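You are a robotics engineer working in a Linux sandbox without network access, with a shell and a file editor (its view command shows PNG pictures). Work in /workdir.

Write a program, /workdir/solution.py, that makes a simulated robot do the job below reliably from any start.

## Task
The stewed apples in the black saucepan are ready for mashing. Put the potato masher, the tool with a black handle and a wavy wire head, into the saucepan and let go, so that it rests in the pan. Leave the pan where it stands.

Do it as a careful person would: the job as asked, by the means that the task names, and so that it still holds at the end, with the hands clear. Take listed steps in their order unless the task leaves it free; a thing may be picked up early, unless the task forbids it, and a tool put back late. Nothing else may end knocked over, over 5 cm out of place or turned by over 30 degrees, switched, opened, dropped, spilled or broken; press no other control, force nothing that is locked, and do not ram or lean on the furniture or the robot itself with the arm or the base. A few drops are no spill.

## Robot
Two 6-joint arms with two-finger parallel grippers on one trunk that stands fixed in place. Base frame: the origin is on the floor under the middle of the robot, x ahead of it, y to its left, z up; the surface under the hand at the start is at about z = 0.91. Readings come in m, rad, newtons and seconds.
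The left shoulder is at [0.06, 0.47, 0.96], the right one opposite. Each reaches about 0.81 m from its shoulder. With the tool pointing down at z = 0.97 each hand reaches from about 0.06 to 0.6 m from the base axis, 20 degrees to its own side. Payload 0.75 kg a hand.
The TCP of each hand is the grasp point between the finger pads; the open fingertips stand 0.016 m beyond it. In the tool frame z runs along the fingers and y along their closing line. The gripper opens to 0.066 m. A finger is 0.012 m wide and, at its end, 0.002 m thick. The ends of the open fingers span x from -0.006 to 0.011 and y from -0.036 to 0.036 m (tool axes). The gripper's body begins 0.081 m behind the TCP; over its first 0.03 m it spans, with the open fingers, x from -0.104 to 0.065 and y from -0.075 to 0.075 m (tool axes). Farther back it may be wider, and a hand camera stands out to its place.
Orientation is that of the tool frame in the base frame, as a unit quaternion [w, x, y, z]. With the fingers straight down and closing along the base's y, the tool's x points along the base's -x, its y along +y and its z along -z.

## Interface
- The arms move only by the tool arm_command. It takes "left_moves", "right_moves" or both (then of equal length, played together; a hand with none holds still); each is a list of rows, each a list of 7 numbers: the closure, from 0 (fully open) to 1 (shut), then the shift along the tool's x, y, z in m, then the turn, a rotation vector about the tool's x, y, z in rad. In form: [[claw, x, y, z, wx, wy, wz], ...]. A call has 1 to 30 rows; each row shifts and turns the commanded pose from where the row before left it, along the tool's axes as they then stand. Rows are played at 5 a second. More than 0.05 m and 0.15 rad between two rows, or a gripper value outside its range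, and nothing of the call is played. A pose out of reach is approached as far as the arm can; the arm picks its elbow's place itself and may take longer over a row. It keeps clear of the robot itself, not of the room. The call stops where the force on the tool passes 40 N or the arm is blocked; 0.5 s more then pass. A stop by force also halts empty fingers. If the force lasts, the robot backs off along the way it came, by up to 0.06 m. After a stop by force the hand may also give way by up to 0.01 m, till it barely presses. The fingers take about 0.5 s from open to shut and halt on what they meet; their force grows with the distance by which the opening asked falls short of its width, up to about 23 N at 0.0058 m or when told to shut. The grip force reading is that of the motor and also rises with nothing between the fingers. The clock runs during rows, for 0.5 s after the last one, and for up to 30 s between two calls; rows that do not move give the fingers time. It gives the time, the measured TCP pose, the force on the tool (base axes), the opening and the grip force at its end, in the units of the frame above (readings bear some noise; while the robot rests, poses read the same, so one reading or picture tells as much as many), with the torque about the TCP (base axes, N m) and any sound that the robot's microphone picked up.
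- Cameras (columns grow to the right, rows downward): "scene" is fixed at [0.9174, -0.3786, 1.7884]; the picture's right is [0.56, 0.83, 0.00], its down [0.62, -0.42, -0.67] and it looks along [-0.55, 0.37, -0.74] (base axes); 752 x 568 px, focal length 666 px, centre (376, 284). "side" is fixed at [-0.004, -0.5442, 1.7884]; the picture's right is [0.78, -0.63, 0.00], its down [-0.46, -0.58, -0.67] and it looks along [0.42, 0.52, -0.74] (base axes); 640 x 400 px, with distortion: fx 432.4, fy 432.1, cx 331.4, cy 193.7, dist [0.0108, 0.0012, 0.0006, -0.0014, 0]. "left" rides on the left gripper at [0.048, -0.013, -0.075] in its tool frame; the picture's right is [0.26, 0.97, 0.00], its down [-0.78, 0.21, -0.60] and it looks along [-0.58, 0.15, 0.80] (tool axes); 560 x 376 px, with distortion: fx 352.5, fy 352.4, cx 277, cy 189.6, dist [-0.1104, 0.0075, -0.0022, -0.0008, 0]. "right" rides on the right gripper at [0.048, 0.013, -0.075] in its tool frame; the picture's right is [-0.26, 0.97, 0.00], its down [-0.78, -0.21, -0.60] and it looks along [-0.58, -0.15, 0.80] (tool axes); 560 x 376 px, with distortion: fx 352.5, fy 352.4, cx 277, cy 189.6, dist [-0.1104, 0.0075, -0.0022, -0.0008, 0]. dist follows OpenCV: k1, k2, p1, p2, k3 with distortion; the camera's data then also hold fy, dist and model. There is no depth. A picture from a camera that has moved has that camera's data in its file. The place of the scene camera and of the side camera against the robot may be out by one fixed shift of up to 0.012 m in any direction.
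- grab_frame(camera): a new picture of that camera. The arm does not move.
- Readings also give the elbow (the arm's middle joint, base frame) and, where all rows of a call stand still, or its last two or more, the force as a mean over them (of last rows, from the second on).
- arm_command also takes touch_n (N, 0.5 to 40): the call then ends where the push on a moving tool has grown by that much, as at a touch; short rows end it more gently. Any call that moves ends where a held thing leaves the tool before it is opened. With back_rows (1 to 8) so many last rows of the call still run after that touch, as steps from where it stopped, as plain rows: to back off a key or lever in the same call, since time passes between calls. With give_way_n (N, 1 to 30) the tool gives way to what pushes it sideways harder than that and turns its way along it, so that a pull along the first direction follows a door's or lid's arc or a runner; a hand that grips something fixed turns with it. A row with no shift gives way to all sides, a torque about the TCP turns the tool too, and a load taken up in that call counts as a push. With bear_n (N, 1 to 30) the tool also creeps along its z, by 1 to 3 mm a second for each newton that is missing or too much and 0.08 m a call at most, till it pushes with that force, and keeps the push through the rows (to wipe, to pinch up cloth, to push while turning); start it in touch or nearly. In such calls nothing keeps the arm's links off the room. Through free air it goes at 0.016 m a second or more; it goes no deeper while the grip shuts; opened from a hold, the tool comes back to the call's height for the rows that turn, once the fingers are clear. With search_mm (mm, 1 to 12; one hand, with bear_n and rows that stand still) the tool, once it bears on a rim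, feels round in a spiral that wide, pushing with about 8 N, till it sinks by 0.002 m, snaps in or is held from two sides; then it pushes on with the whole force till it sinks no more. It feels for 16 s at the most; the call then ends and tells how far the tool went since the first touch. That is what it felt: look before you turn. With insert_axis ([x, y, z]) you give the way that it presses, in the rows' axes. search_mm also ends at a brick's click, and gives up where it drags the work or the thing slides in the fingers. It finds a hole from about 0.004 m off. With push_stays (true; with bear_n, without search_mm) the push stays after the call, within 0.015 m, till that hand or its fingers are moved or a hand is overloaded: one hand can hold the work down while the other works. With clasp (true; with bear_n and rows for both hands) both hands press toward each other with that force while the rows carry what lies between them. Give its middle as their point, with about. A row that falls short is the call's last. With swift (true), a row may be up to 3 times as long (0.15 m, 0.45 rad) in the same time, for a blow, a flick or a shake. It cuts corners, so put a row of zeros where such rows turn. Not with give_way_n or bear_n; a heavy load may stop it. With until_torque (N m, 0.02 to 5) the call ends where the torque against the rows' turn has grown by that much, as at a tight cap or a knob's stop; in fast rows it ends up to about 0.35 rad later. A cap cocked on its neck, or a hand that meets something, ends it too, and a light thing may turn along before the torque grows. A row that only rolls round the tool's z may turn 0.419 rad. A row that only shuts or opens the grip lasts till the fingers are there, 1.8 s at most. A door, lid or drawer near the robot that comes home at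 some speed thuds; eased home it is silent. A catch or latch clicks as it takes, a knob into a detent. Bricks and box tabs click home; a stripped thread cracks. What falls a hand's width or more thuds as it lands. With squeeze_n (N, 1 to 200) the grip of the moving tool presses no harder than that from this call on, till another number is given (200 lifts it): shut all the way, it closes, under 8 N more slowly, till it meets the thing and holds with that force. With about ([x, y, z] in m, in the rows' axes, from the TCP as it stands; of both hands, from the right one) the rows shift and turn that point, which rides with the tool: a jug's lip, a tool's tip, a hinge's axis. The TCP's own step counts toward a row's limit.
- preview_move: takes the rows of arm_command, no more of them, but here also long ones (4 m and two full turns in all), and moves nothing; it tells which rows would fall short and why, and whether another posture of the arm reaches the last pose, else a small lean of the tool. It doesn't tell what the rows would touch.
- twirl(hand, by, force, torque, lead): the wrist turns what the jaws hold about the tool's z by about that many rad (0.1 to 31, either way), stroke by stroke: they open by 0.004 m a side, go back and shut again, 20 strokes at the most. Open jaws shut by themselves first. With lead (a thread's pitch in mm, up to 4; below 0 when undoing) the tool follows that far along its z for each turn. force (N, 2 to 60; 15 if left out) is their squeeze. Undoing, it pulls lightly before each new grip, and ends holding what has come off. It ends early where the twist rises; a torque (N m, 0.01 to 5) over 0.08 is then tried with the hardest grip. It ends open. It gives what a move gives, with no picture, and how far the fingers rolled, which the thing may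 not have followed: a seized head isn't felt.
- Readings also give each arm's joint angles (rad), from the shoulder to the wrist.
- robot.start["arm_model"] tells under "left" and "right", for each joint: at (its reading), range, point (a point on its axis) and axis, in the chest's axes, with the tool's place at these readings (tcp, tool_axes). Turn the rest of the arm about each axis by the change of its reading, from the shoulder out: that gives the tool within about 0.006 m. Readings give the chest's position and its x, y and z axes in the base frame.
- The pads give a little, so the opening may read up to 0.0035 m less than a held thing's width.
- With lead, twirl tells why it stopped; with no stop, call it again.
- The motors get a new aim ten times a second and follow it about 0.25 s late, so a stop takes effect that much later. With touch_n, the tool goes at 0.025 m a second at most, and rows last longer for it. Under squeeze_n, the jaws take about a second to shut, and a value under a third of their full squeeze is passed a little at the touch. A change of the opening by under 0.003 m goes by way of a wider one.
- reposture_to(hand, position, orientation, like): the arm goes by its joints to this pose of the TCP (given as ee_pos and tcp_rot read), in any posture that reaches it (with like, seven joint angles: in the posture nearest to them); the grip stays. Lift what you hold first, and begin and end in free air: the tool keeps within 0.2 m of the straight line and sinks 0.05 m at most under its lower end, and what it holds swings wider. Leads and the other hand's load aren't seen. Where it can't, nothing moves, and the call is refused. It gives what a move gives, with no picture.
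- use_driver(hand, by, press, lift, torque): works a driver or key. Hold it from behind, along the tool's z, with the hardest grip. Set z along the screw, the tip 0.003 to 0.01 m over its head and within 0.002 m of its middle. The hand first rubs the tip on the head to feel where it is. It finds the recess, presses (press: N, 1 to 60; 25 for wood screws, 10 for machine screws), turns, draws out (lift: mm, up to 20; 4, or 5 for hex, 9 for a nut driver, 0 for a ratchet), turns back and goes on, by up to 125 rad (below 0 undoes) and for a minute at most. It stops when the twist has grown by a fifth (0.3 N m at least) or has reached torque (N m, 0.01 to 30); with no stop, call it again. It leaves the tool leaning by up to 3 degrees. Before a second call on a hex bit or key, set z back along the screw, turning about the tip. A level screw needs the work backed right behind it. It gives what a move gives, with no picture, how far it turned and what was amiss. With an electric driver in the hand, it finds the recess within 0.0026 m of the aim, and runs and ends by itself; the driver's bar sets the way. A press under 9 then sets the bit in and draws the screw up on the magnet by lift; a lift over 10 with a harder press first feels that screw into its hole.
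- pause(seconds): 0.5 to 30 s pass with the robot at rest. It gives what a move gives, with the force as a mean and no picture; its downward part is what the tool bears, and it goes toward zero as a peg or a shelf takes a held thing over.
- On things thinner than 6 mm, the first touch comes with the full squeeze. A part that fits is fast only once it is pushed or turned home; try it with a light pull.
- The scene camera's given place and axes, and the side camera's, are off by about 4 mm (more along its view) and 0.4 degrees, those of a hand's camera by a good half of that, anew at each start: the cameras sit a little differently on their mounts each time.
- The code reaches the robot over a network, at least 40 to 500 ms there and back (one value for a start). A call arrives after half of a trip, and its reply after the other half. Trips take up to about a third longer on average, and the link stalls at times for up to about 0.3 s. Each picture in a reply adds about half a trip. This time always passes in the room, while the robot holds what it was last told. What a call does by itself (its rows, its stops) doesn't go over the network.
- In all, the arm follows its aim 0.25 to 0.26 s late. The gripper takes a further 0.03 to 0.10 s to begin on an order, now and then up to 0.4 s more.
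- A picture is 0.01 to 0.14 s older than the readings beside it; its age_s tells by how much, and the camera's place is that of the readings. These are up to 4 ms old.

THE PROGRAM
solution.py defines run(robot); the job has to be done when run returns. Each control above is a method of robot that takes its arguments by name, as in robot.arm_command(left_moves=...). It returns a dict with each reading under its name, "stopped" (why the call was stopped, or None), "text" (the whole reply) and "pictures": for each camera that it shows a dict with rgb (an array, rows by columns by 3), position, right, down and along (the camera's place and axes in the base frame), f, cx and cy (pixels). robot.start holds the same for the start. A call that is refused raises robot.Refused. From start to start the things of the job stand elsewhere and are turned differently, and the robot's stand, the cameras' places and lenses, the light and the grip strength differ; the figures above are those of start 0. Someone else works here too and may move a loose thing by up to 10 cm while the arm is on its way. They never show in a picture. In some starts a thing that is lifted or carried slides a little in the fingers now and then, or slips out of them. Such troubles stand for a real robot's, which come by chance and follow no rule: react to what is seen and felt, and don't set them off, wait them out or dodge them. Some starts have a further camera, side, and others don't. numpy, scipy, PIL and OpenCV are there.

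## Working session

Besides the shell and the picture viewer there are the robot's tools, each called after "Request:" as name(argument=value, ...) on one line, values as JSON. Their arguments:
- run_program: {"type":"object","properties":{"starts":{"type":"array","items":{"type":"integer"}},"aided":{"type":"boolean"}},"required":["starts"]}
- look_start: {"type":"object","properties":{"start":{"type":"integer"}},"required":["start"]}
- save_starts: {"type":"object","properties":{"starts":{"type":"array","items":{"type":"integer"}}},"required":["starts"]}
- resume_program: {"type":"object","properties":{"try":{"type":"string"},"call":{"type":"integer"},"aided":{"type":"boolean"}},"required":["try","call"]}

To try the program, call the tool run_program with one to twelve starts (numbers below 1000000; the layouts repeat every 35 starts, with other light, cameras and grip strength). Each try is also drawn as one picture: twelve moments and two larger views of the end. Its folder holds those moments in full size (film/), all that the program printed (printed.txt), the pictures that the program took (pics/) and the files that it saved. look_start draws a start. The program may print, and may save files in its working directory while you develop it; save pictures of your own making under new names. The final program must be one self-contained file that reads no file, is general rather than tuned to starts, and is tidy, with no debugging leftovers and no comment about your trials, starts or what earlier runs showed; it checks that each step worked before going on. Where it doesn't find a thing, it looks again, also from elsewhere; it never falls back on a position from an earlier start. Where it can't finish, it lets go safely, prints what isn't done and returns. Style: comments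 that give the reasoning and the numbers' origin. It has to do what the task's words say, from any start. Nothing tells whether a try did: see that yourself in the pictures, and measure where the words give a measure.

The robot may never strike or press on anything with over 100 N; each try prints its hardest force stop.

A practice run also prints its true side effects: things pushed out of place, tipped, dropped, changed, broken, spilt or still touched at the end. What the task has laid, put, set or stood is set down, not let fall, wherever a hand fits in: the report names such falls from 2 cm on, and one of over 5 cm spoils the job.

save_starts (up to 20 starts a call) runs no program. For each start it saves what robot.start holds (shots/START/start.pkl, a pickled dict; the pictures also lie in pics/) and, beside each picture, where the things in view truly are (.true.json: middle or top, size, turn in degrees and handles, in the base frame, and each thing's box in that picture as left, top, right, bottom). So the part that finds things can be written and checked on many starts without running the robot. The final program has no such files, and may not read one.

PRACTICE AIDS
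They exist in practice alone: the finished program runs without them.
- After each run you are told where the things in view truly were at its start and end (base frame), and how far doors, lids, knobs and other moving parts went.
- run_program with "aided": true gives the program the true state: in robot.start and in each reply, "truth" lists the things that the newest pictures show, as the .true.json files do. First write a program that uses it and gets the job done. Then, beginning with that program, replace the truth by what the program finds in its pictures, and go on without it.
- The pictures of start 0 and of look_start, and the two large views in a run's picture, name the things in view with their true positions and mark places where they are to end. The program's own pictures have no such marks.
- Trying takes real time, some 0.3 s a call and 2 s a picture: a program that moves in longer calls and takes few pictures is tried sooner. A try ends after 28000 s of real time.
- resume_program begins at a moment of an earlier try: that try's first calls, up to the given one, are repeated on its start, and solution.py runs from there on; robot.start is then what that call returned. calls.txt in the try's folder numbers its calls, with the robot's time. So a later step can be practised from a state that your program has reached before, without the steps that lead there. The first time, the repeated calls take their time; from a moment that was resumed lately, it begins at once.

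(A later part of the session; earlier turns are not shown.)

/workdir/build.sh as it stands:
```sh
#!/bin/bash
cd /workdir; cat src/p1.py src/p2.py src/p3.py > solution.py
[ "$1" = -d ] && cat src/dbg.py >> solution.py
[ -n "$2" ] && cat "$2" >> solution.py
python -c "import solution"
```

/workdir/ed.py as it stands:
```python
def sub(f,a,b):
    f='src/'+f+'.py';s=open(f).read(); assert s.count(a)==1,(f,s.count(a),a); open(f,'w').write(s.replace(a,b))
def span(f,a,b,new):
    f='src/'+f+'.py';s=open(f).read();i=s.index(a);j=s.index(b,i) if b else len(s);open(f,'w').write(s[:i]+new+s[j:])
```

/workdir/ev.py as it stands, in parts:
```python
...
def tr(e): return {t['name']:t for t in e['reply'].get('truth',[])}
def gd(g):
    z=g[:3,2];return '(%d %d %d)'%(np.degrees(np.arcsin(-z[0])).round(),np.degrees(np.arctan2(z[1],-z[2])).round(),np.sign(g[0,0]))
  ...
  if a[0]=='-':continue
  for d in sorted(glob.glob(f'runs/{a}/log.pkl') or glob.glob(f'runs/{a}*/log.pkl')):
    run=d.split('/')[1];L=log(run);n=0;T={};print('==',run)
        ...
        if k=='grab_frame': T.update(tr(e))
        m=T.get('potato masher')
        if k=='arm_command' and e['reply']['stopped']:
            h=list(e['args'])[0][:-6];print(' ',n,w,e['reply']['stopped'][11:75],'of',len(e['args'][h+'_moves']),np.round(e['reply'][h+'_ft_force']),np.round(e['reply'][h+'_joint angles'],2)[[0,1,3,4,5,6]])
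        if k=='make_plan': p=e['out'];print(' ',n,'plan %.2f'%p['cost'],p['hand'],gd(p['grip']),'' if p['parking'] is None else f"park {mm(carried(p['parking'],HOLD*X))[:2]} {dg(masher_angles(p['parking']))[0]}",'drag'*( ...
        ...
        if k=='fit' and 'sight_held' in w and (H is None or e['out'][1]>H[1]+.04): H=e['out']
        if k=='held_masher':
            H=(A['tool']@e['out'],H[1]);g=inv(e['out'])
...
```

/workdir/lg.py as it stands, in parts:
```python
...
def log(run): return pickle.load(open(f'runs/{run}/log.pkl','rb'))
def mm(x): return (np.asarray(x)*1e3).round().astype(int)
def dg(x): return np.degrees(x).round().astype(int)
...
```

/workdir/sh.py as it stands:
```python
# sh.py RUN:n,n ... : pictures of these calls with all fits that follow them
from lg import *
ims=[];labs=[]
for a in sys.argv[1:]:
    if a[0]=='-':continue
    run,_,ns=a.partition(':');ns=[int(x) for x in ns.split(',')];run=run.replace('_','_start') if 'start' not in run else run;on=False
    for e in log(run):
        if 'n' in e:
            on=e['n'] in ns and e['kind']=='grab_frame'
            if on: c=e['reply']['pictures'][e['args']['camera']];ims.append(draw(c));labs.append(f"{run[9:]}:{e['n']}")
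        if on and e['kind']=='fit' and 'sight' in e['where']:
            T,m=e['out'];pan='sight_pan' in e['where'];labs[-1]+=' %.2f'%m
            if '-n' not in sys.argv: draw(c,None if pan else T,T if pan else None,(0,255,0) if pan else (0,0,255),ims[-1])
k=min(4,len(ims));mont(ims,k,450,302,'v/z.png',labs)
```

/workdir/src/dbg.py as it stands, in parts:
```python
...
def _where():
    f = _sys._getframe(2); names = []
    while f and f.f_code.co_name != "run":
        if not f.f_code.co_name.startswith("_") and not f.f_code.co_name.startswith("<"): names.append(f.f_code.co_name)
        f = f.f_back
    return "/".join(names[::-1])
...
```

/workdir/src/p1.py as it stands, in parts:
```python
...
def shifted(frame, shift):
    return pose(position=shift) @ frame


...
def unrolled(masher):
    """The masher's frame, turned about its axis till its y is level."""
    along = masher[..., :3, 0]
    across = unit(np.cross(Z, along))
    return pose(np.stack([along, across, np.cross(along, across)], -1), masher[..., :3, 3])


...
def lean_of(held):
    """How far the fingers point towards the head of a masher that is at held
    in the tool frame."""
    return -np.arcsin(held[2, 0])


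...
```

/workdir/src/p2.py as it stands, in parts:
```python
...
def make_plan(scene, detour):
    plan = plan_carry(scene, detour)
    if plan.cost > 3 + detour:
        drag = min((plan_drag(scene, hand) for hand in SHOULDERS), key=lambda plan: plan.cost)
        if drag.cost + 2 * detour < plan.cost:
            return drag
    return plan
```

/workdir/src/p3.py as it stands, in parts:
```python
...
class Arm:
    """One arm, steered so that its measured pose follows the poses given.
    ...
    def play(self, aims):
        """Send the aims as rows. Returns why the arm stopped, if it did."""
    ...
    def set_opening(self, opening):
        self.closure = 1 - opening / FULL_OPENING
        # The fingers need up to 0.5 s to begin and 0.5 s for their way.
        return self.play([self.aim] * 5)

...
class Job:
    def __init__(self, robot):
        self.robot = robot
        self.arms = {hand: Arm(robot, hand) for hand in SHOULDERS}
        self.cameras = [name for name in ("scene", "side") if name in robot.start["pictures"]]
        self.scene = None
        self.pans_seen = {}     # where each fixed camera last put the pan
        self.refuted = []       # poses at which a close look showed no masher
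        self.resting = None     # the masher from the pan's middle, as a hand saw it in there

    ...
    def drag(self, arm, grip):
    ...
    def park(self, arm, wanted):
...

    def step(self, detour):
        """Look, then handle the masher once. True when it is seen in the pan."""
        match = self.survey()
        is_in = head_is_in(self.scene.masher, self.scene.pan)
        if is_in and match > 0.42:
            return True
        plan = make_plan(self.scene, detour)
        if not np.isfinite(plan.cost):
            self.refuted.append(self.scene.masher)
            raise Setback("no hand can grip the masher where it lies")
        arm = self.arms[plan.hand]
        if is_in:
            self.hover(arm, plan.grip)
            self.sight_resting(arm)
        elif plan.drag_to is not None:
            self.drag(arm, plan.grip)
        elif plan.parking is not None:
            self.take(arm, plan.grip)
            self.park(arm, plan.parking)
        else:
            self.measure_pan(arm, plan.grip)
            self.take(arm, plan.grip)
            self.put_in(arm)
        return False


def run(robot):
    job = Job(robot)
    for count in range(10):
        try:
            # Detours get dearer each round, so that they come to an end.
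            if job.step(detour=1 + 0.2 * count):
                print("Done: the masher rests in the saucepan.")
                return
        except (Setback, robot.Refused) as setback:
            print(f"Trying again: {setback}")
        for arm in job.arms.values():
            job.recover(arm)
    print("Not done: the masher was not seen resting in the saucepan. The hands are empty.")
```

```bash
cd /workdir; export OMP_NUM_THREADS=1; python ev.py -h 018_start41 018_start44 018_start47 | cut -c1-170;  python ev.py 018 | grep -E " rim .*margin (1|2)[0-9] " | cut -c 6-; tail -5 t1.out
```

```text
== 018_start41
  2 locate 0.44 [ 405 -117  946] [171  -4   0] err [-7  0  7]
  2 plan 1.73 left (30 16 1)  
  14 take held 0.61 [159   6] (30 16 1) [ 3  7 -3]
  15 put_in/travel/follow/track/play row 8 (left hand): the held thing left the tool; the commanded p of 20 [ 0. -3.  5.] [ 1.16  0.51  0.8  -0.4   1.04  1.25]
  21 locate 0.47 [ 427 -116  945] [175  -4   2] err [-9  1  6]
  21 plan 2.79 right (22 8 1)  
  37 locate 0.49 [ 428 -117  945] [175  -4   2] err [-8  0  6]
  37 plan 2.79 right (22 8 1)  
  49 take held 0.37 [161  42] (19 17 1) [ -1 -10   7]
  50 put_in/travel/follow/track/play row 1 (right hand): the held thing left the tool; the commanded  of 30 [-4. -6. -1.] [ 1.    0.36  1.44 -0.57  1.21  1.31]
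  55 locate 0.50 [ 442 -105  946] [-179   -5   27] err [-8  0  6]
  55 plan 2.79 right (22 8 1)  
  67 take held 0.58 [152   5] (23 -21 1) [-2 -1  4]
  69 put_in held 0.46 [153   6] (22 -24 1) [ -4   2 -13]
  73 put_in held 0.52 [153   6] (22 -22 1) [ -4  -1 -11]
  76 put_in held 0.49 [153   6] (21 -20 1) [ -4  -2 -11]
  76 rim 0.65 held 0.49 d [ -9  -4 -11] margin 7 m est 37 true 41 z 1044
  78 put_in held 0.46 [153   6] (21 -20 1) [ -5  -1 -11]
  78 rim 0.55 held 0.46 d [-1  1  0] margin 15 m est 31 true 36 z 1031
  85 locate 0.64 [ 455   98 1020] [-169   23   43] err [-9  2  7]
== 018_start44
  2 locate 0.53 [ 513 -103  940] [-156   -4   -1] err [-7  4  1]
  2 plan 2.46 right (-2 -8 1) park [450 -75] 105 
  10 take held 0.68 [157   2] (0 -11 1) [ 2  2 -2]
  12 park held 0.69 [158   2] (0 -10 1) [ 7 -4  0]
  19 locate 0.63 [446 -99 944] [101  -3  -1] err [-6  2  5]
  19 plan 0.80 left (30 -8 1)  
  31 take/lift/follow/track/play row 5 (left hand): the held thing left the tool; the commanded p of 5 [-4.  6. -2.] [ 0.91  0.69  0.97  0.16  0.82 -0.51]
  36 locate 0.61 [444 -99 943] [100  -4  -1] err [-7  3  4]
  36 plan 0.81 left (30 -8 1)  
  53 locate 0.56 [ 438 -106  944] [94 -4 -1] err [-6  3  5]
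  53 plan 0.97 left (30 -8 1)  
  66 take held 0.59 [156  -1] (30 -7 1) [2 7 7]
  68 put_in held 0.57 [155   2] (26 -6 1) [-2  5  6]
  72 put_in held 0.48 [155   3] (26 -9 1) [-2  5  6]
  74 put_in held 0.47 [154   1] (25 -8 1) [-1  4  7]
  74 rim 0.70 held 0.47 d [ 1  3 -1] margin 3 m est 42 true 42 z 1037
  76 put_in held 0.41 [155   2] (25 -9 1) [-2  4  5]
  76 rim 0.72 held 0.41 d [ 1  0 -1] margin 14 m est 32 true 32 z 1021
  83 locate 0.75 [ 584  186 1025] [101  21 -10] err [-6  5  8]
== 018_start47
  2 locate 0.58 [ 588 -210  942] [-10  -3   1] err [0 4 3]
  2 plan 1.35 right (-42 0 -1) park [ 475 -425] 90 
  10 take held 0.36 [159   4] (-50 -3 -1) [ 5 -1 -1]
  13 park held 0.45 [159   4] (-52 -3 -1) [ 0  9 -4]
  21 locate 0.60 [ 473 -465  941] [86 -3  1] err [-1  2  2]
  21 plan 0.22 right (30 0 1)  
  33 take held 0.68 [153   1] (13 -5 1) [2 3 8]
  34 put_in/travel/follow/track/play row 8 (right hand): the held thing left the tool; the commanded  of 24 [2. 2. 4.] [ 0.54  0.26  1.44 -0.35  1.38  1.89]
  39 locate 0.58 [ 477 -427  940] [90 -2  0] err [0 2 1]
  39 plan 0.21 right (30 0 1)  
  52 take held 0.62 [154   1] (18 2 1) [2 1 7]
  55 put_in held 0.48 [155   0] (17 -3 1) [ 7 -2  1]
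  59 put_in held 0.57 [153   0] (16 -2 1) [ 6 -3  3]
  61 put_in held 0.52 [154   0] (15 0 1) [ 5 -2  3]
  61 rim 0.44 held 0.52 d [4 4 0] margin -3 m est 48 true 53 z 1027
  63 put_in held 0.46 [156   1] (14 -2 1) [6 0 1]
  63 rim 0.77 held 0.46 d [0 3 0] margin 12 m est 34 true 38 z 1017
  70 locate 0.70 [ 430   -9 1020] [-72  23  29] err [-1  7  3]
rim 0.55 held 0.46 d [-1  1  0] margin 15 m est 31 true 36 z 1031
rim 0.61 held 0.40 d [-2 -1  0] margin 14 m est 31 true 35 z 1029
rim 0.51 held 0.38 d [-3 -1  1] margin 14 m est 31 true 33 z 1020
rim 0.72 held 0.41 d [ 1  0 -1] margin 14 m est 32 true 32 z 1021
rim 0.44 held 0.51 d [ 3 -1  2] margin 13 m est 33 true 35 z 1022
rim 0.58 held 0.45 d [14  4  9] margin 12 m est 33 true 32 z 1016
rim 0.63 held 0.43 d [0 1 1] margin 16 m est 29 true 30 z 1015
rim 0.77 held 0.46 d [0 3 0] margin 12 m est 34 true 38 z 1017
rim 0.59 held 0.41 d [ 1  0 -2] margin 11 m est 34 true 37 z 1026
rim 0.57 held 0.45 d [ 1 -1  0] margin 19 m est 27 true 33 z 1025
rim 0.56 held 0.43 d [0 0 1] margin 13 m est 32 true 38 z 1028
rim 0.85 held 0.50 d [ 1 -1  2] margin 15 m est 30 true 32 z 1017
rim 0.60 held 0.44 d [0 3 1] margin 14 m est 33 true 35 z 1017
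med [20.    1.   -7.19 -0.33 -0.88  0.05 -4.22 -0.11  0.61 -2.79  0.28  0.5   7.92] 
std [11.34  0.    7.65  6.89  1.4   0.66  1.2   1.69  0.09  7.09  6.07  1.03  0.54] 
min [  0.     1.   -22.15 -17.55  -5.18  -1.58  -5.79  -3.6    0.45 -14.91 -10.89  -1.5    7.16] 
max [39.    1.    8.29 13.72  1.08  1.75 -0.91  6.18  0.8  13.65 13.35  3.    9.21]
[  2.     1.   -29.75   0.89  -0.17  -0.13  -3.17   1.76   0.56 -22.09   4.63  -0.5    7.79]
```

```bash
cd /workdir; export OMP_NUM_THREADS=1; cat > gs.py <<'E'
# grasp stats
from ev import *
for a in sys.argv[1:]:
  for d in sorted(glob.glob(f'runs/{a}*/log.pkl')):
    run=d.split('/')[1];s=None;T={}
    for e in log(run):
        k=e['kind'];w=e['where'].replace('step/','')
        if 'reply' in e: T.update(tr(e))
        if k=='fit' and w.startswith('take/close_on'): M=e['out'][0];c0=np.array(T['potato masher']['centre'])
        if k=='follow' and w=='take/close_on/settle': A=e['after'];g=inv(unrolled(M))@A['tool'];c1=np.array(T['potato masher']['centre']);F=R[A['hand']+'_ft_force']
        if k=='arm_command':
            R=e['reply'];h=list(e['args'])[0][:-6]
            if w.startswith('take/close_on/set_op'):
                if s:print(s)
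                s=f"{run[2]}_{run[9:]}:{e['n']} {h[0]} {gd(g)} {mm(g[:3,3])} sh {mm(np.array(T['potato masher']['centre'])-c0)} w {R[h+'_gripper_width']*1e3:.1f} F {R[h+'_grip_force']:.0f}"
            elif w.startswith(('take/lift','put_in/travel','park/travel')): s+=f" > {R[h+'_gripper_width']*1e3:.1f}"
        if k=='held_masher' and w.startswith('take'): g=inv(e['out']);s+=f" {mm(g[[0,2],3])}{dg(lean_of(e['out']))}"
    print(s)
E
python gs.py 018 017_start25; grep -n -B1 -A12 "^med" t1.out | cut -c1-130 | head -30
```

```text
8_41:12 l (30 16 1) [159   0  10] sh [-1 -4  1] w 27.1 F 33 > 27.1 [159   6]30 > 0.0
8_41:31 r (22 8 1) [158   0   5] sh [0 0 0] w 27.0 F 33 > 0.0
8_41:47 r (22 8 1) [157   1   6] sh [ 0 -2  0] w 26.8 F 34 > 28.6 [161  42]19 > 0.0
8_41:65 r (22 7 1) [155  -1   7] sh [ 1 -1  1] w 27.1 F 33 > 27.1 [152   5]23 > 27.1
8_42:10 r (14 0 1) [156   1   3] sh [ 3 -7  1] w 23.5 F 30 > 23.5 [159   2]13 > 23.5
8_42:33 l (29 0 1) [160   1  -4] sh [-2 -1  0] w 24.0 F 30 > 24.0 [160  -7]28 > 24.0
8_43:12 r (22 8 1) [158   0   3] sh [ 2 -1  0] w 24.9 F 26 > 24.9 [158   1]22 > 24.9
8_44:8 r (-2 -8 1) [157  -1   5] sh [-1  2  0] w 26.4 F 33 > 26.4 [157   2]0 > 26.4
8_44:30 l (30 -8 1) [157  -1   5] sh [0 0 0] w 26.8 F 33 > 0.0
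8_44:47 l (30 -8 1) [158   0   4] sh [0 0 0] w 26.8 F 33 > 0.0
8_44:64 l (30 -8 1) [157   0   4] sh [-2  1  0] w 26.8 F 33 > 26.8 [156  -1]30 > 26.6
8_45:9 r (-42 0 -1) [158   2   2] sh [1 3 1] w 26.0 F 27 > 26.0 [154   4]-48 > 24.0
8_45:30 r (30 -8 1) [159   1   4] sh [0 0 0] w 25.3 F 27 > 25.3 [159   1]31 > 23.5 > 23.5
8_46:8 r (-42 0 -1) [158  -3   2] sh [ 3 -2  0] w 26.9 F 22 > 26.9 [160  -1]-43 > 26.9
8_46:31 l (30 0 1) [157  -4   0] sh [4 4 1] w 24.6 F 22 > 24.0 [153  -4]28 > 23.8 > 23.8
8_47:8 r (-42 0 -1) [159  -1   2] sh [-2 -8  1] w 25.9 F 33 > 25.9 [159   4]-50 > 25.9 > 25.9
8_47:31 r (30 0 1) [158  -1   2] sh [-4  0  0] w 24.6 F 33 > 25.9 [153   1]13 > 0.0
8_47:50 r (30 0 1) [159  -1   1] sh [-6  0  1] w 24.6 F 33 > 25.9 [154   1]18 > 25.3 > 25.3
8_48:12 r (22 0 1) [157   1   3] sh [1 1 0] w 24.1 F 32 > 24.1 [156   1]22 > 24.1
8_49:12 r (21 8 1) [158   2   5] sh [ 3 -5  1] w 25.8 F 29 > 25.8 [156   2]22 > 24.3
8_50:12 r (22 0 1) [157  -1   3] sh [-1  2  0] w 24.2 F 24 > 24.2 [156   0]23 > 22.9
8_51:10 r (-42 0 -1) [157  -1  -2] sh [ 0 -5  1] w 25.9 F 22 > 25.9 [153   1]-47 > 25.9
8_51:33 l (30 0 1) [159   0   4] sh [-2 -1  0] w 25.2 F 22 > 25.2 [158  -2]29 > 25.2
8_52:13 r (22 8 1) [156  -1   6] sh [ 0 -3  0] w 25.8 F 33 > 25.8 [155   4]22 > 25.8
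7_25:8 r (-34 0 -1) [160  -1   3] sh [0 1 0] w 26.4 F 33 > 26.4 > 0.0
7_25:23 r (-34 0 -1) [160   1   2] sh [-3  7  1] w 25.6 F 33 > 25.6 > 25.6
7_25:44 l (30 0 1) [158  -1   1] sh [0 0 0] w 24.2 F 33 > 24.2 > 25.6
7_25:70 l (30 0 1) [158   0   2] sh [-1 -1  0] w 24.4 F 33 > 24.4 > 24.2
1-cams 2 40 
2:med [19.    2.   -2.39  0.95  3.7   0.11 -4.08  0.06  0.6  -2.37  1.34  0.   18.05] 
3-std [11.42  0.    5.36  4.31  2.53  0.44  0.77  1.22  0.06  5.12  4.22  0.78  1.16] 
4-min [  0.     2.   -17.83  -9.2   -3.21  -0.92  -5.38  -1.86   0.48 -16.31  -8.32  -2.    16.43] 
5-max [39.    2.    6.    8.31  8.42  0.92 -2.5   5.39  0.7   7.54  9.41  1.5  21.46]
6-[35.    2.   -0.22 -0.09  6.33 -0.89 -4.63  1.35  0.44 -0.27 -1.28  1.   17.71]
7-cams 1 40 
8:med [20.    1.   -7.19 -0.33 -0.88  0.05 -4.22 -0.11  0.61 -2.79  0.28  0.5   7.92] 
9-std [11.34  0.    7.65  6.89  1.4   0.66  1.2   1.69  0.09  7.09  6.07  1.03  0.54] 
10-min [  0.     1.   -22.15 -17.55  -5.18  -1.58  -5.79  -3.6    0.45 -14.91 -10.89  -1.5    7.16] 
11-max [39.    1.    8.29 13.72  1.08  1.75 -0.91  6.18  0.8  13.65 13.35  3.    9.21]
12-[  2.     1.   -29.75   0.89  -0.17  -0.13  -3.17   1.76   0.56 -22.09   4.63  -0.5    7.79]
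```

```bash
cd /workdir; export OMP_NUM_THREADS=1; cat > exp1.py <<'E'

def run(robot):
    arm=Arm(robot,"left");arm.closure=1.0
    def show(tag):
        r=robot.grab_frame(camera="left");m=[t for t in r["truth"] if t["name"]=="potato masher"]
        print(tag,arm.tool[:3,3],arm.opening,m and (m[0]["centre"],m[0]["tilt"]))
    show(0)
    for k in range(8):
        arm.play([shifted(arm.aim,0.008*Z)]);show(k+1)
    arm.play([arm.aim]*10);show(9)
E
./build.sh -n exp1.py; python sh.py 018_41:10,14,29,49 018_44:28,45,66 018_42:35; cp v/z.png v/z2.png
```

```text
(no output)
```

Request:
resume_program(try="runs/018_start44", call=30, aided=true)

```text
start 44: the program ran to its end; ended at 113 s after 19 calls; force stops 0; side effects: none; picture: runs/019_start44/film.png
truly, at the start (base frame, m): potato masher middle [0.52, -0.107, 0.939], turned 115.0 degrees; saucepan middle [0.503, 0.15, 0.981], turned -84.0 degrees
truly, at the end (base frame, m): potato masher middle [0.455, -0.1, 0.939], turned 11.0 degrees; saucepan middle [0.503, 0.15, 0.981], turned -84.0 degrees; front right burner knob middle [0.717, -0.265, 0.926], turned to 230.0 degrees (shut 0.0, open 245.0); back right burner knob middle [0.717, -0.365, 0.926], turned to 0.0 degrees (shut 0.0, open 245.0); blender rotor middle [0.793, 0.204, 0.942], turned to 0.0 degrees (shut 0.0, open 360.0)
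truly, parts that move: front right burner knob turns from 0 (shut) to 245 (open) degrees: 230 at the start, 230 to 230 on the way, 230 at the end; back right burner knob turns from 0 (shut) to 245 (open) degrees: 0 at the start, 0 to 0 on the way, 0 at the end; blender rotor turns from 0 (shut) to 360 (open) degrees: 0 at the start, 0 to 0 on the way, 0 at the end
0 [ 0.4455 -0.0671  0.94  ] 0.0268 ([0.452, -0.101, 0.939], 1)
1 [ 0.4443 -0.0658  0.94  ] 0.0268 ([0.451, -0.1, 0.939], 1)
2 [ 0.443  -0.0641  0.9403] 0.0268 ([0.45, -0.098, 0.94], 1)
3 [ 0.4435 -0.0641  0.9473] 0.0271 ([0.452, -0.097, 0.94], 4)
4 [ 0.4436 -0.0641  0.9542] 0.0271 ([0.452, -0.097, 0.947], 4)
5 [ 0.444  -0.065   0.9631] 0.018 ([0.457, -0.099, 0.94], 5)
6 [ 0.4444 -0.0651  0.9667] 0.0 ([0.455, -0.1, 0.939], 1)
7 [ 0.4437 -0.0641  0.97  ] 0.0 ([0.455, -0.1, 0.939], 1)
8 [ 0.4439 -0.064   0.9779] 0.0 ([0.455, -0.1, 0.939], 1)
9 [ 0.4439 -0.0644  0.9795] 0.0 ([0.455, -0.1, 0.939], 1)
```

View /workdir/v/z2.png

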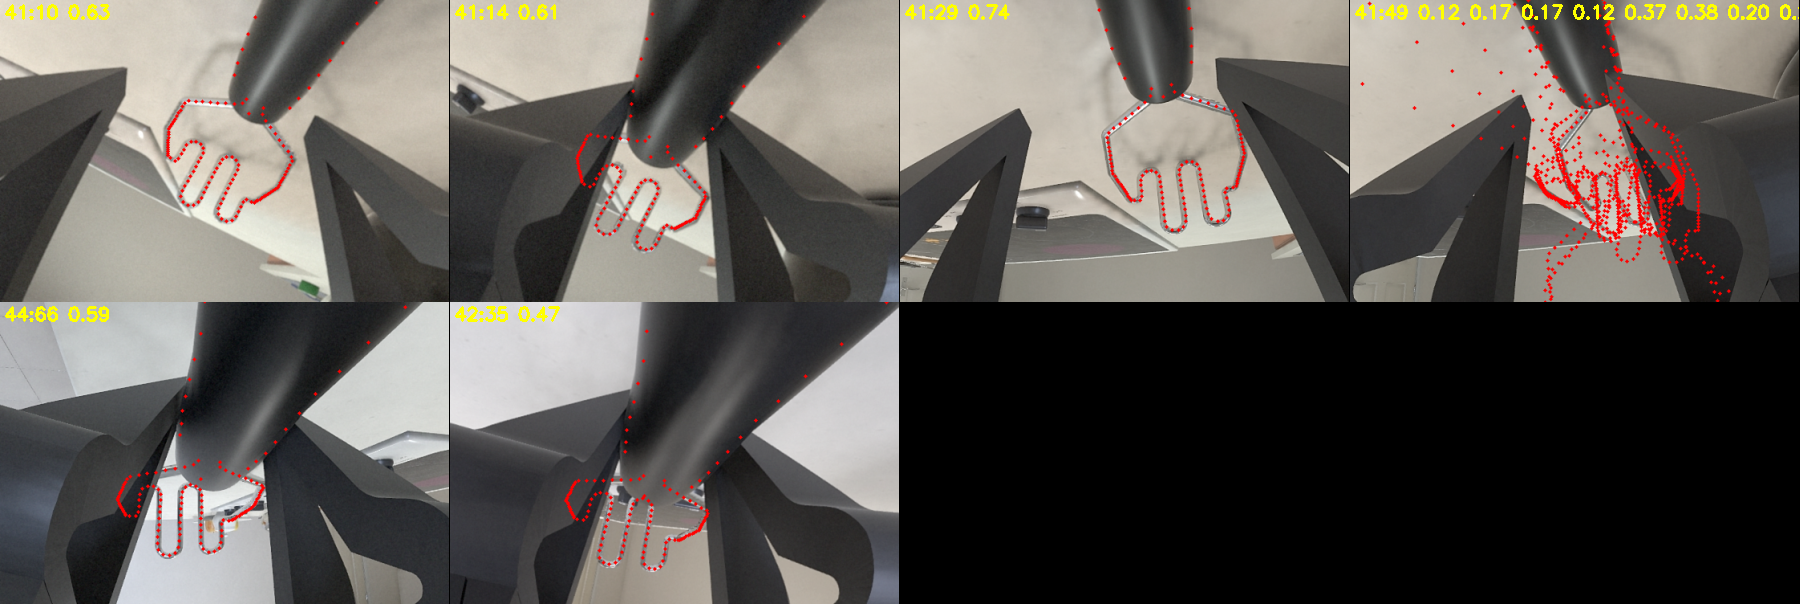

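```bash
cd /workdir; export OMP_NUM_THREADS=1; python - <<'E'
from ed import *
sub('p3','''        self.resting = None     # the masher''','''        self.detours = 0
        self.resting = None     # the masher''')
sub('p3','def step(self, detour):','def step(self):')
sub('p3','''        plan = make_plan(self.scene, detour)
''','''        # Each detour makes the next dearer, so that they come to an end.
        plan = make_plan(self.scene, detour=1 + 0.3 * self.detours)
''')
sub('p3','''            self.drag(arm, plan.grip)
''','''            self.drag(arm, plan.grip)
            self.detours += 1
''')
sub('p3','''            self.park(arm, plan.parking)
''','''            self.park(arm, plan.parking)
            self.detours += 1
''')
sub('p3','''    for count in range(10):
        try:
            # Detours get dearer each round, so that they come to an end.
            if job.step(detour=1 + 0.2 * count):''','''    for _ in range(14):     # two to four rounds do it if nothing goes wrong
        try:
            if job.step():''')
E
cat > exp2.py <<'E'

_run2=run
def run(robot):
    rg=np.random.default_rng(int(robot.start["pictures"]["scene"]["rgb"].sum()))
    one=rg.random()<.5;what=rg.choice(["pan","masher"]);a=rg.uniform(0,7);sh=rg.uniform(.03,.1)*np.array([np.cos(a),np.sin(a),0]);share=rg.uniform(.5,1.05)
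    print("one cam",one,what,sh.round(3),"drop at %.2f"%share)
    st=dict(loc=0,drop=0)
    _init=Job.__init__
    def _i(s,r):
        _init(s,r)
        if one: s.cameras=["scene"]
    Job.__init__=_i
    _loc=Job.locate
    def _l(s,views):
        S,m=_loc(s,views);st["loc"]+=1
        if st["loc"]==1:
            if what=="pan": S.pan=shifted(S.pan,sh);s.pans_seen={k:shifted(p,sh) for k,p in s.pans_seen.items()}
            else: S.masher=shifted(S.masher,sh)
        return S,m
    Job.locate=_l
    _fol=Arm.follow
    def _f(s,tools,step):
        if "put_in/travel" in _where()+"/travel" and len(tools)>8 and not st["drop"]:
            st["drop"]=1;_fol(s,tools[:int(share*len(tools))],step);s.set_opening(.04);s.set_opening(0);return "left"
        return _fol(s,tools,step)
    Arm.follow=_f
    _run2(robot)
E
./build.sh -d exp2.py
```

```text
(no output)
```

Request:
run_program(starts=[56,62,64,68,69,74,63,55], aided=true)

```text
start 56: the program ran to its end; ended at 924 s after 263 calls; force stops 0; side effects: masher on the floor; picture: runs/020_start56/film.png
truly, at the start (base frame, m): potato masher middle [0.447, -0.183, 0.939], turned 75.0 degrees; saucepan middle [0.432, 0.169, 0.981], turned -168.0 degrees; lid middle [0.6, 0.63, 1.002], turned 90.0 degrees; blender plug middle [0.63, 0.397, 0.978], turned 0.0 degrees; back right burner knob middle [0.617, -0.465, 0.926], turned to 0.0 degrees (shut 0.0, open 245.0); honey jar middle [0.6, 0.63, 0.958], turned 90.0 degrees; front right burner knob middle [0.617, -0.365, 0.926], turned to 230.0 degrees (shut 0.0, open 245.0)
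truly, at the end (base frame, m): potato masher middle [0.309, -0.022, 0.029], turned 179.0 degrees; saucepan middle [0.432, 0.169, 0.981], turned -168.0 degrees; blender plug middle [0.63, 0.397, 0.978], turned 0.0 degrees; back right burner knob middle [0.617, -0.465, 0.926], turned to 0.0 degrees (shut 0.0, open 245.0); honey jar middle [0.6, 0.63, 0.958], turned 90.0 degrees; front right burner knob middle [0.617, -0.365, 0.926], turned to 230.0 degrees (shut 0.0, open 245.0)
truly, parts that move: back right burner knob turns from 0 (shut) to 245 (open) degrees: 0 at the start, 0 to 0 on the way, 0 at the end; front right burner knob turns from 0 (shut) to 245 (open) degrees: 230 at the start, 230 to 230 on the way, 230 at the end; blender rotor turns from 0 (shut) to 360 (open) degrees: 0 at the start, 0 to 0 on the way, 0 at the end
one cam False masher [0.074 0.012 0.   ] drop at 0.78
Trying again: the masher slipped out of the fingers
Trying again: the masher is in none of the pictures
Trying again: the masher is not where it was seen
Trying again: the masher is in none of the pictures
Trying again: the masher is in none of the pictures
Trying again: the masher is in none of the pictures
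Trying again: the masher is in none of the pictures
Trying again: the masher is in none of the pictures
Trying again: the masher is in none of the pictures
Trying again: the masher is in none of the pictures
Trying again: the masher is in none of the pictures
Trying again: the masher is in none of the pictures
Trying again: the masher is in none of the pictures
Trying again: the masher is in none of the pictures
Not done: the masher was not seen resting in the saucepan. The hands are empty.

start 62: the program ran to its end; ended at 738 s after 219 calls; force stops 0; side effects: masher on the floor; masher was dropped, not set down; potato masher was let fall 113 cm into its place; picture: runs/020_start62/film.png
truly, at the start (base frame, m): potato masher middle [0.396, -0.192, 0.939], turned 107.0 degrees; saucepan middle [0.382, 0.192, 0.981], turned 167.0 degrees; blender plug middle [0.63, 0.447, 0.978], turned 0.0 degrees; back right burner knob middle [0.617, -0.415, 0.926], turned to 0.0 degrees (shut 0.0, open 245.0); lid middle [0.6, 0.68, 1.002], turned 90.0 degrees; honey jar middle [0.6, 0.68, 0.958], turned 90.0 degrees; front right burner knob middle [0.617, -0.315, 0.926], turned to 230.0 degrees (shut 0.0, open 245.0)
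truly, at the end (base frame, m): potato masher middle [0.085, 0.278, 0.051], turned 4.0 degrees; saucepan middle [0.382, 0.192, 0.981], turned 167.0 degrees; blender plug middle [0.63, 0.447, 0.978], turned 0.0 degrees; back right burner knob middle [0.617, -0.415, 0.926], turned to 0.0 degrees (shut 0.0, open 245.0); lid middle [0.6, 0.68, 1.002], turned 90.0 degrees; front right burner knob middle [0.617, -0.315, 0.926], turned to 230.0 degrees (shut 0.0, open 245.0)
truly, parts that move: back right burner knob turns from 0 (shut) to 245 (open) degrees: 0 at the start, 0 to 0 on the way, 0 at the end; front right burner knob turns from 0 (shut) to 245 (open) degrees: 230 at the start, 230 to 230 on the way, 230 at the end; blender rotor turns from 0 (shut) to 360 (open) degrees: 0 at the start, 0 to 0 on the way, 0 at the end; oven knob turns from 0 (shut) to 245 (open) degrees: 0 at the start, 0 to 0 on the way, 0 at the end
one cam True pan [-0.06  -0.074  0.   ] drop at 0.89
Trying again: the masher slipped out of the fingers
Trying again: the masher is not where it was seen
Trying again: the masher is not where it was seen
Trying again: the masher is in none of the pictures
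Trying again: the masher is not where it was seen
Trying again: the masher is in none of the pictures
Trying again: the masher is in none of the pictures
Trying again: the masher is in none of the pictures
Trying again: the masher is in none of the pictures
Trying again: the masher is in none of the pictures
Trying again: the masher is in none of the pictures
Trying again: the masher is in none of the pictures
Trying again: the masher is in none of the pictures
Trying again: the masher is in none of the pictures
Not done: the masher was not seen resting in the saucepan. The hands are empty.

start 64: the program ran to its end; ended at 314 s after 133 calls; force stops 0; side effects: none; picture: runs/020_start64/film.png
truly, at the start (base frame, m): potato masher middle [0.545, -0.207, 0.939], turned 167.0 degrees; saucepan middle [0.447, 0.152, 0.981], turned -173.0 degrees; lid middle [0.65, 0.63, 1.002], turned 90.0 degrees; blender plug middle [0.68, 0.397, 0.978], turned 0.0 degrees; back right burner knob middle [0.667, -0.465, 0.926], turned to 0.0 degrees (shut 0.0, open 245.0); honey jar middle [0.65, 0.63, 0.958], turned 90.0 degrees; front right burner knob middle [0.667, -0.365, 0.926], turned to 230.0 degrees (shut 0.0, open 245.0)
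truly, at the end (base frame, m): potato masher middle [0.424, 0.061, 1.019], turned 83.0 degrees; saucepan middle [0.452, 0.162, 0.981], turned -172.0 degrees; lid middle [0.65, 0.63, 1.002], turned 90.0 degrees; blender plug middle [0.68, 0.397, 0.978], turned 0.0 degrees; honey jar middle [0.65, 0.63, 0.958], turned 90.0 degrees; back right burner knob middle [0.667, -0.465, 0.926], turned to 0.0 degrees (shut 0.0, open 245.0)
truly, parts that move: back right burner knob turns from 0 (shut) to 245 (open) degrees: 0 at the start, 0 to 0 on the way, 0 at the end; front right burner knob turns from 0 (shut) to 245 (open) degrees: 230 at the start, 230 to 230 on the way, 230 at the end; blender rotor turns from 0 (shut) to 360 (open) degrees: 0 at the start, 0 to 0 on the way, 0 at the end
one cam True masher [ 0.076 -0.007  0.   ] drop at 0.61
Trying again: the masher is not where it was seen
Trying again: the masher slipped out of the fingers
Trying again: held like this, the masher can't be set into the pan
Trying again: held like this, the masher can't be set into the pan
Done: the masher rests in the saucepan.

start 68: the program ran to its end; ended at 993 s after 283 calls; force stops 0; side effects: masher on the floor; masher was dropped, not set down; potato masher was let fall 104 cm into its place; picture: runs/020_start68/film.png
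truly, at the start (base frame, m): potato masher middle [0.507, -0.193, 0.939], turned 77.0 degrees; saucepan middle [0.415, 0.12, 0.981], turned -124.0 degrees; lid middle [0.6, 0.63, 1.002], turned 90.0 degrees; blender plug middle [0.63, 0.397, 0.978], turned 0.0 degrees; back right burner knob middle [0.617, -0.465, 0.926], turned to 0.0 degrees (shut 0.0, open 245.0); honey jar middle [0.6, 0.63, 0.958], turned 90.0 degrees; front right burner knob middle [0.617, -0.365, 0.926], turned to 230.0 degrees (shut 0.0, open 245.0)
truly, at the end (base frame, m): potato masher middle [0.266, -0.141, 0.017], turned 179.0 degrees; saucepan middle [0.415, 0.12, 0.981], turned -124.0 degrees; lid middle [0.6, 0.63, 1.002], turned 90.0 degrees; blender plug middle [0.63, 0.397, 0.978], turned 0.0 degrees; back right burner knob middle [0.617, -0.465, 0.926], turned to 0.0 degrees (shut 0.0, open 245.0); honey jar middle [0.6, 0.63, 0.958], turned 90.0 degrees; front right burner knob middle [0.617, -0.365, 0.926], turned to 230.0 degrees (shut 0.0, open 245.0)
truly, parts that move: back right burner knob turns from 0 (shut) to 245 (open) degrees: 0 at the start, 0 to 0 on the way, 0 at the end; front right burner knob turns from 0 (shut) to 245 (open) degrees: 230 at the start, 230 to 230 on the way, 230 at the end; blender rotor turns from 0 (shut) to 360 (open) degrees: 0 at the start, 0 to 0 on the way, 0 at the end; dial turns from 0 (shut) to 355 (open) degrees: 0 at the start, 0 to 0 on the way, 0 at the end; oven knob turns from 0 (shut) to 245 (open) degrees: 0 at the start, 0 to 0 on the way, 0 at the end; back left burner knob turns from 0 (shut) to 245 (open) degrees: 0 at the start, 0 to 0 on the way, 0 at the end; front left burner knob turns from 0 (shut) to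 245 (open) degrees: 0 at the start, 0 to 0 on the way, 0 at the end
one cam False masher [ 0.004 -0.031  0.   ] drop at 0.80
Trying again: the masher slipped out of the fingers
Trying again: the masher slipped out of the fingers
Trying again: the masher is not where it was seen
Trying again: the masher is in none of the pictures
Trying again: the masher is not where it was seen
Trying again: the masher is in none of the pictures
Trying again: the masher is not where it was seen
Trying again: the masher is not where it was seen
Trying again: the masher is in none of the pictures
Trying again: the masher is in none of the pictures
Trying again: the masher is in none of the pictures
Trying again: the masher is in none of the pictures
Trying again: the masher is in none of the pictures
Trying again: the masher is in none of the pictures
Not done: the masher was not seen resting in the saucepan. The hands are empty.

start 69: the program ran to its end; ended at 148 s after 58 calls; force stops 0; side effects: none; picture: runs/020_start69/film.png
truly, at the start (base frame, m): potato masher middle [0.53, -0.249, 0.939], turned 90.0 degrees; saucepan middle [0.399, 0.055, 0.981], turned -91.0 degrees; lid middle [0.6, 0.58, 1.002], turned 90.0 degrees; honey jar middle [0.6, 0.58, 0.958], turned 90.0 degrees; blender plug middle [0.63, 0.347, 0.978], turned 0.0 degrees; back right burner knob middle [0.617, -0.515, 0.926], turned to 0.0 degrees (shut 0.0, open 245.0); front right burner knob middle [0.617, -0.415, 0.926], turned to 230.0 degrees (shut 0.0, open 245.0)
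truly, at the end (base frame, m): potato masher middle [0.497, 0.011, 1.017], turned -152.0 degrees; saucepan middle [0.399, 0.055, 0.981], turned -91.0 degrees; lid middle [0.6, 0.58, 1.002], turned 90.0 degrees; honey jar middle [0.6, 0.58, 0.958], turned 90.0 degrees; blender plug middle [0.63, 0.347, 0.978], turned 0.0 degrees; back right burner knob middle [0.617, -0.515, 0.926], turned to 0.0 degrees (shut 0.0, open 245.0); front right burner knob middle [0.617, -0.415, 0.926], turned to 230.0 degrees (shut 0.0, open 245.0)
truly, parts that move: back right burner knob turns from 0 (shut) to 245 (open) degrees: 0 at the start, 0 to 0 on the way, 0 at the end; front right burner knob turns from 0 (shut) to 245 (open) degrees: 230 at the start, 230 to 230 on the way, 230 at the end; blender rotor turns from 0 (shut) to 360 (open) degrees: 0 at the start, 0 to 0 on the way, 0 at the end
one cam True masher [-0.072  0.012  0.   ] drop at 0.70
Trying again: the masher slipped out of the fingers
Done: the masher rests in the saucepan.

start 74: the program ran to its end; ended at 282 s after 100 calls; force stops 0; side effects: none; picture: runs/020_start74/film.png
truly, at the start (base frame, m): potato masher middle [0.565, -0.127, 0.939], turned -114.0 degrees; saucepan middle [0.59, 0.1, 0.981], turned 90.0 degrees; blender plug middle [0.63, 0.447, 0.978], turned 0.0 degrees; lid middle [0.6, 0.68, 1.002], turned 90.0 degrees; back right burner knob middle [0.617, -0.415, 0.926], turned to 0.0 degrees (shut 0.0, open 245.0); honey jar middle [0.6, 0.68, 0.958], turned 90.0 degrees; front right burner knob middle [0.617, -0.315, 0.926], turned to 230.0 degrees (shut 0.0, open 245.0)
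truly, at the end (base frame, m): potato masher middle [0.493, 0.141, 1.015], turned 15.0 degrees; saucepan middle [0.59, 0.1, 0.981], turned 90.0 degrees; blender plug middle [0.63, 0.447, 0.978], turned 0.0 degrees; back right burner knob middle [0.617, -0.415, 0.926], turned to 0.0 degrees (shut 0.0, open 245.0); lid middle [0.6, 0.68, 1.002], turned 90.0 degrees; front right burner knob middle [0.617, -0.315, 0.926], turned to 230.0 degrees (shut 0.0, open 245.0); honey jar middle [0.6, 0.68, 0.958], turned 90.0 degrees
truly, parts that move: back right burner knob turns from 0 (shut) to 245 (open) degrees: 0 at the start, 0 to 0 on the way, 0 at the end; front right burner knob turns from 0 (shut) to 245 (open) degrees: 230 at the start, 230 to 230 on the way, 230 at the end; blender rotor turns from 0 (shut) to 360 (open) degrees: 0 at the start, 0 to 0 on the way, 0 at the end; oven knob turns from 0 (shut) to 245 (open) degrees: 0 at the start, 0 to 0 on the way, 0 at the end
one cam False pan [-0.037 -0.005  0.   ] drop at 0.88
Trying again: the masher slipped out of the fingers
Done: the masher rests in the saucepan.

start 63: the program ran to its end; ended at 265 s after 102 calls; force stops 0; side effects: none; picture: runs/020_start63/film.png
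truly, at the start (base frame, m): potato masher middle [0.479, -0.114, 0.939], turned 140.0 degrees; saucepan middle [0.416, 0.227, 0.981], turned -111.0 degrees; blender plug middle [0.63, 0.497, 0.978], turned 0.0 degrees; back right burner knob middle [0.617, -0.365, 0.926], turned to 0.0 degrees (shut 0.0, open 245.0); lid middle [0.6, 0.73, 1.002], turned 90.0 degrees; oven knob middle [0.617, -0.655, 0.926], turned to 0.0 degrees (shut 0.0, open 245.0); front right burner knob middle [0.617, -0.265, 0.926], turned to 230.0 degrees (shut 0.0, open 245.0); honey jar middle [0.6, 0.73, 0.958], turned 90.0 degrees
truly, at the end (base frame, m): potato masher middle [0.517, 0.21, 1.013], turned -6.0 degrees; saucepan middle [0.416, 0.227, 0.981], turned -111.0 degrees; blender plug middle [0.63, 0.497, 0.978], turned 0.0 degrees; back right burner knob middle [0.617, -0.365, 0.926], turned to 0.0 degrees (shut 0.0, open 245.0); oven knob middle [0.617, -0.655, 0.926], turned to 0.0 degrees (shut 0.0, open 245.0); front right burner knob middle [0.617, -0.265, 0.926], turned to 230.0 degrees (shut 0.0, open 245.0)
truly, parts that move: back right burner knob turns from 0 (shut) to 245 (open) degrees: 0 at the start, 0 to 0 on the way, 0 at the end; oven knob turns from 0 (shut) to 245 (open) degrees: 0 at the start, 0 to 0 on the way, 0 at the end; front right burner knob turns from 0 (shut) to 245 (open) degrees: 230 at the start, 230 to 230 on the way, 230 at the end; blender rotor turns from 0 (shut) to 360 (open) degrees: 0 at the start, 0 to 0 on the way, 0 at the end; pantry cupboard left door turns from 0 (shut) to 100 (open) degrees: 0 at the start, 0 to 0 on the way, 0 at the end; blender button slides from 0 (shut) to 3 (open) mm: -0 at the start, -0 to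 -0 on the way, -0 at the end
one cam True pan [0.068 0.026 0.   ] drop at 0.94
Trying again: the masher slipped out of the fingers
Trying again: the masher is not where it was seen
Done: the masher rests in the saucepan.

start 55: the program ran to its end; ended at 259 s after 84 calls; force stops 0; side effects: none; picture: runs/020_start55/film.png
truly, at the start (base frame, m): potato masher middle [0.614, -0.168, 0.939], turned -89.0 degrees; saucepan middle [0.399, 0.085, 0.981], turned -92.0 degrees; lid middle [0.6, 0.63, 1.002], turned 90.0 degrees; blender plug middle [0.63, 0.397, 0.978], turned 0.0 degrees; back right burner knob middle [0.617, -0.465, 0.926], turned to 0.0 degrees (shut 0.0, open 245.0); honey jar middle [0.6, 0.63, 0.958], turned 90.0 degrees; front right burner knob middle [0.617, -0.365, 0.926], turned to 230.0 degrees (shut 0.0, open 245.0)
truly, at the end (base frame, m): potato masher middle [0.509, 0.04, 1.005], turned 33.0 degrees; saucepan middle [0.399, 0.085, 0.981], turned -92.0 degrees; lid middle [0.6, 0.63, 1.002], turned 90.0 degrees; blender plug middle [0.63, 0.397, 0.978], turned 0.0 degrees; honey jar middle [0.6, 0.63, 0.958], turned 90.0 degrees; back right burner knob middle [0.617, -0.465, 0.926], turned to 0.0 degrees (shut 0.0, open 245.0); front right burner knob middle [0.617, -0.365, 0.926], turned to 230.0 degrees (shut 0.0, open 245.0)
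truly, parts that move: back right burner knob turns from 0 (shut) to 245 (open) degrees: 0 at the start, 0 to 0 on the way, 0 at the end; front right burner knob turns from 0 (shut) to 245 (open) degrees: 230 at the start, 230 to 230 on the way, 230 at the end; blender rotor turns from 0 (shut) to 360 (open) degrees: 0 at the start, 0 to 0 on the way, 0 at the end
one cam False pan [-0.037 -0.045  0.   ] drop at 0.74
Trying again: the masher slipped out of the fingers
Done: the masher rests in the saucepan.
```

```bash
cd /workdir; ls; cat build.sh; wc -l src/*.py; cat exp2.py src/exp2.py 2>/dev/null
```

```text
base_exp.py
build.sh
cal.py
clr.py
common.py
ed.py
ev.py
exp.py
exp1.py
exp2.py
fing.pkl
fing.py
fitpan.py
fm.py
gr.py
gs.py
held.pkl
lg.py
mkheld.py
mkrim.py
mont.py
pans.pkl
pics
pm.py
rim.pkl
rims.pkl
rimset.py
runs
rv.py
scenes.pkl
scenes2.pkl
sh.py
shots
solution.py
src
src_bak1
src_bak2
start0
t1.out
t1.py
t10.py
t11.py
t12.py
t13.py
t14.py
t15.py
t16.py
t17.py
t18.py
t19.py
t2.py
t3.py
t4.py
t5.py
t6.py
t7.py
t8.py
t9.py
v
#!/bin/bash
cd /workdir; cat src/p1.py src/p2.py src/p3.py > solution.py
[ "$1" = -d ] && cat src/dbg.py >> solution.py
[ -n "$2" ] && cat "$2" >> solution.py
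python -c "import solution"
   45 src/dbg.py
  589 src/p1.py
  508 src/p1_old.py
  335 src/p2.py
  482 src/p3.py
 1959 total

_run2=run
def run(robot):
    rg=np.random.default_rng(int(robot.start["pictures"]["scene"]["rgb"].sum()))
    one=rg.random()<.5;what=rg.choice(["pan","masher"]);a=rg.uniform(0,7);sh=rg.uniform(.03,.1)*np.array([np.cos(a),np.sin(a),0]);share=rg.uniform(.5,1.05)
    print("one cam",one,what,sh.round(3),"drop at %.2f"%share)
    st=dict(loc=0,drop=0)
    _init=Job.__init__
    def _i(s,r):
        _init(s,r)
        if one: s.cameras=["scene"]
    Job.__init__=_i
    _loc=Job.locate
    def _l(s,views):
        S,m=_loc(s,views);st["loc"]+=1
        if st["loc"]==1:
            if what=="pan": S.pan=shifted(S.pan,sh);s.pans_seen={k:shifted(p,sh) for k,p in s.pans_seen.items()}
            else: S.masher=shifted(S.masher,sh)
        return S,m
    Job.locate=_l
    _fol=Arm.follow
    def _f(s,tools,step):
        if "put_in/travel" in _where()+"/travel" and len(tools)>8 and not st["drop"]:
            st["drop"]=1;_fol(s,tools[:int(share*len(tools))],step);s.set_opening(.04);s.set_opening(0);return "left"
        return _fol(s,tools,step)
    Arm.follow=_f
    _run2(robot)
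```

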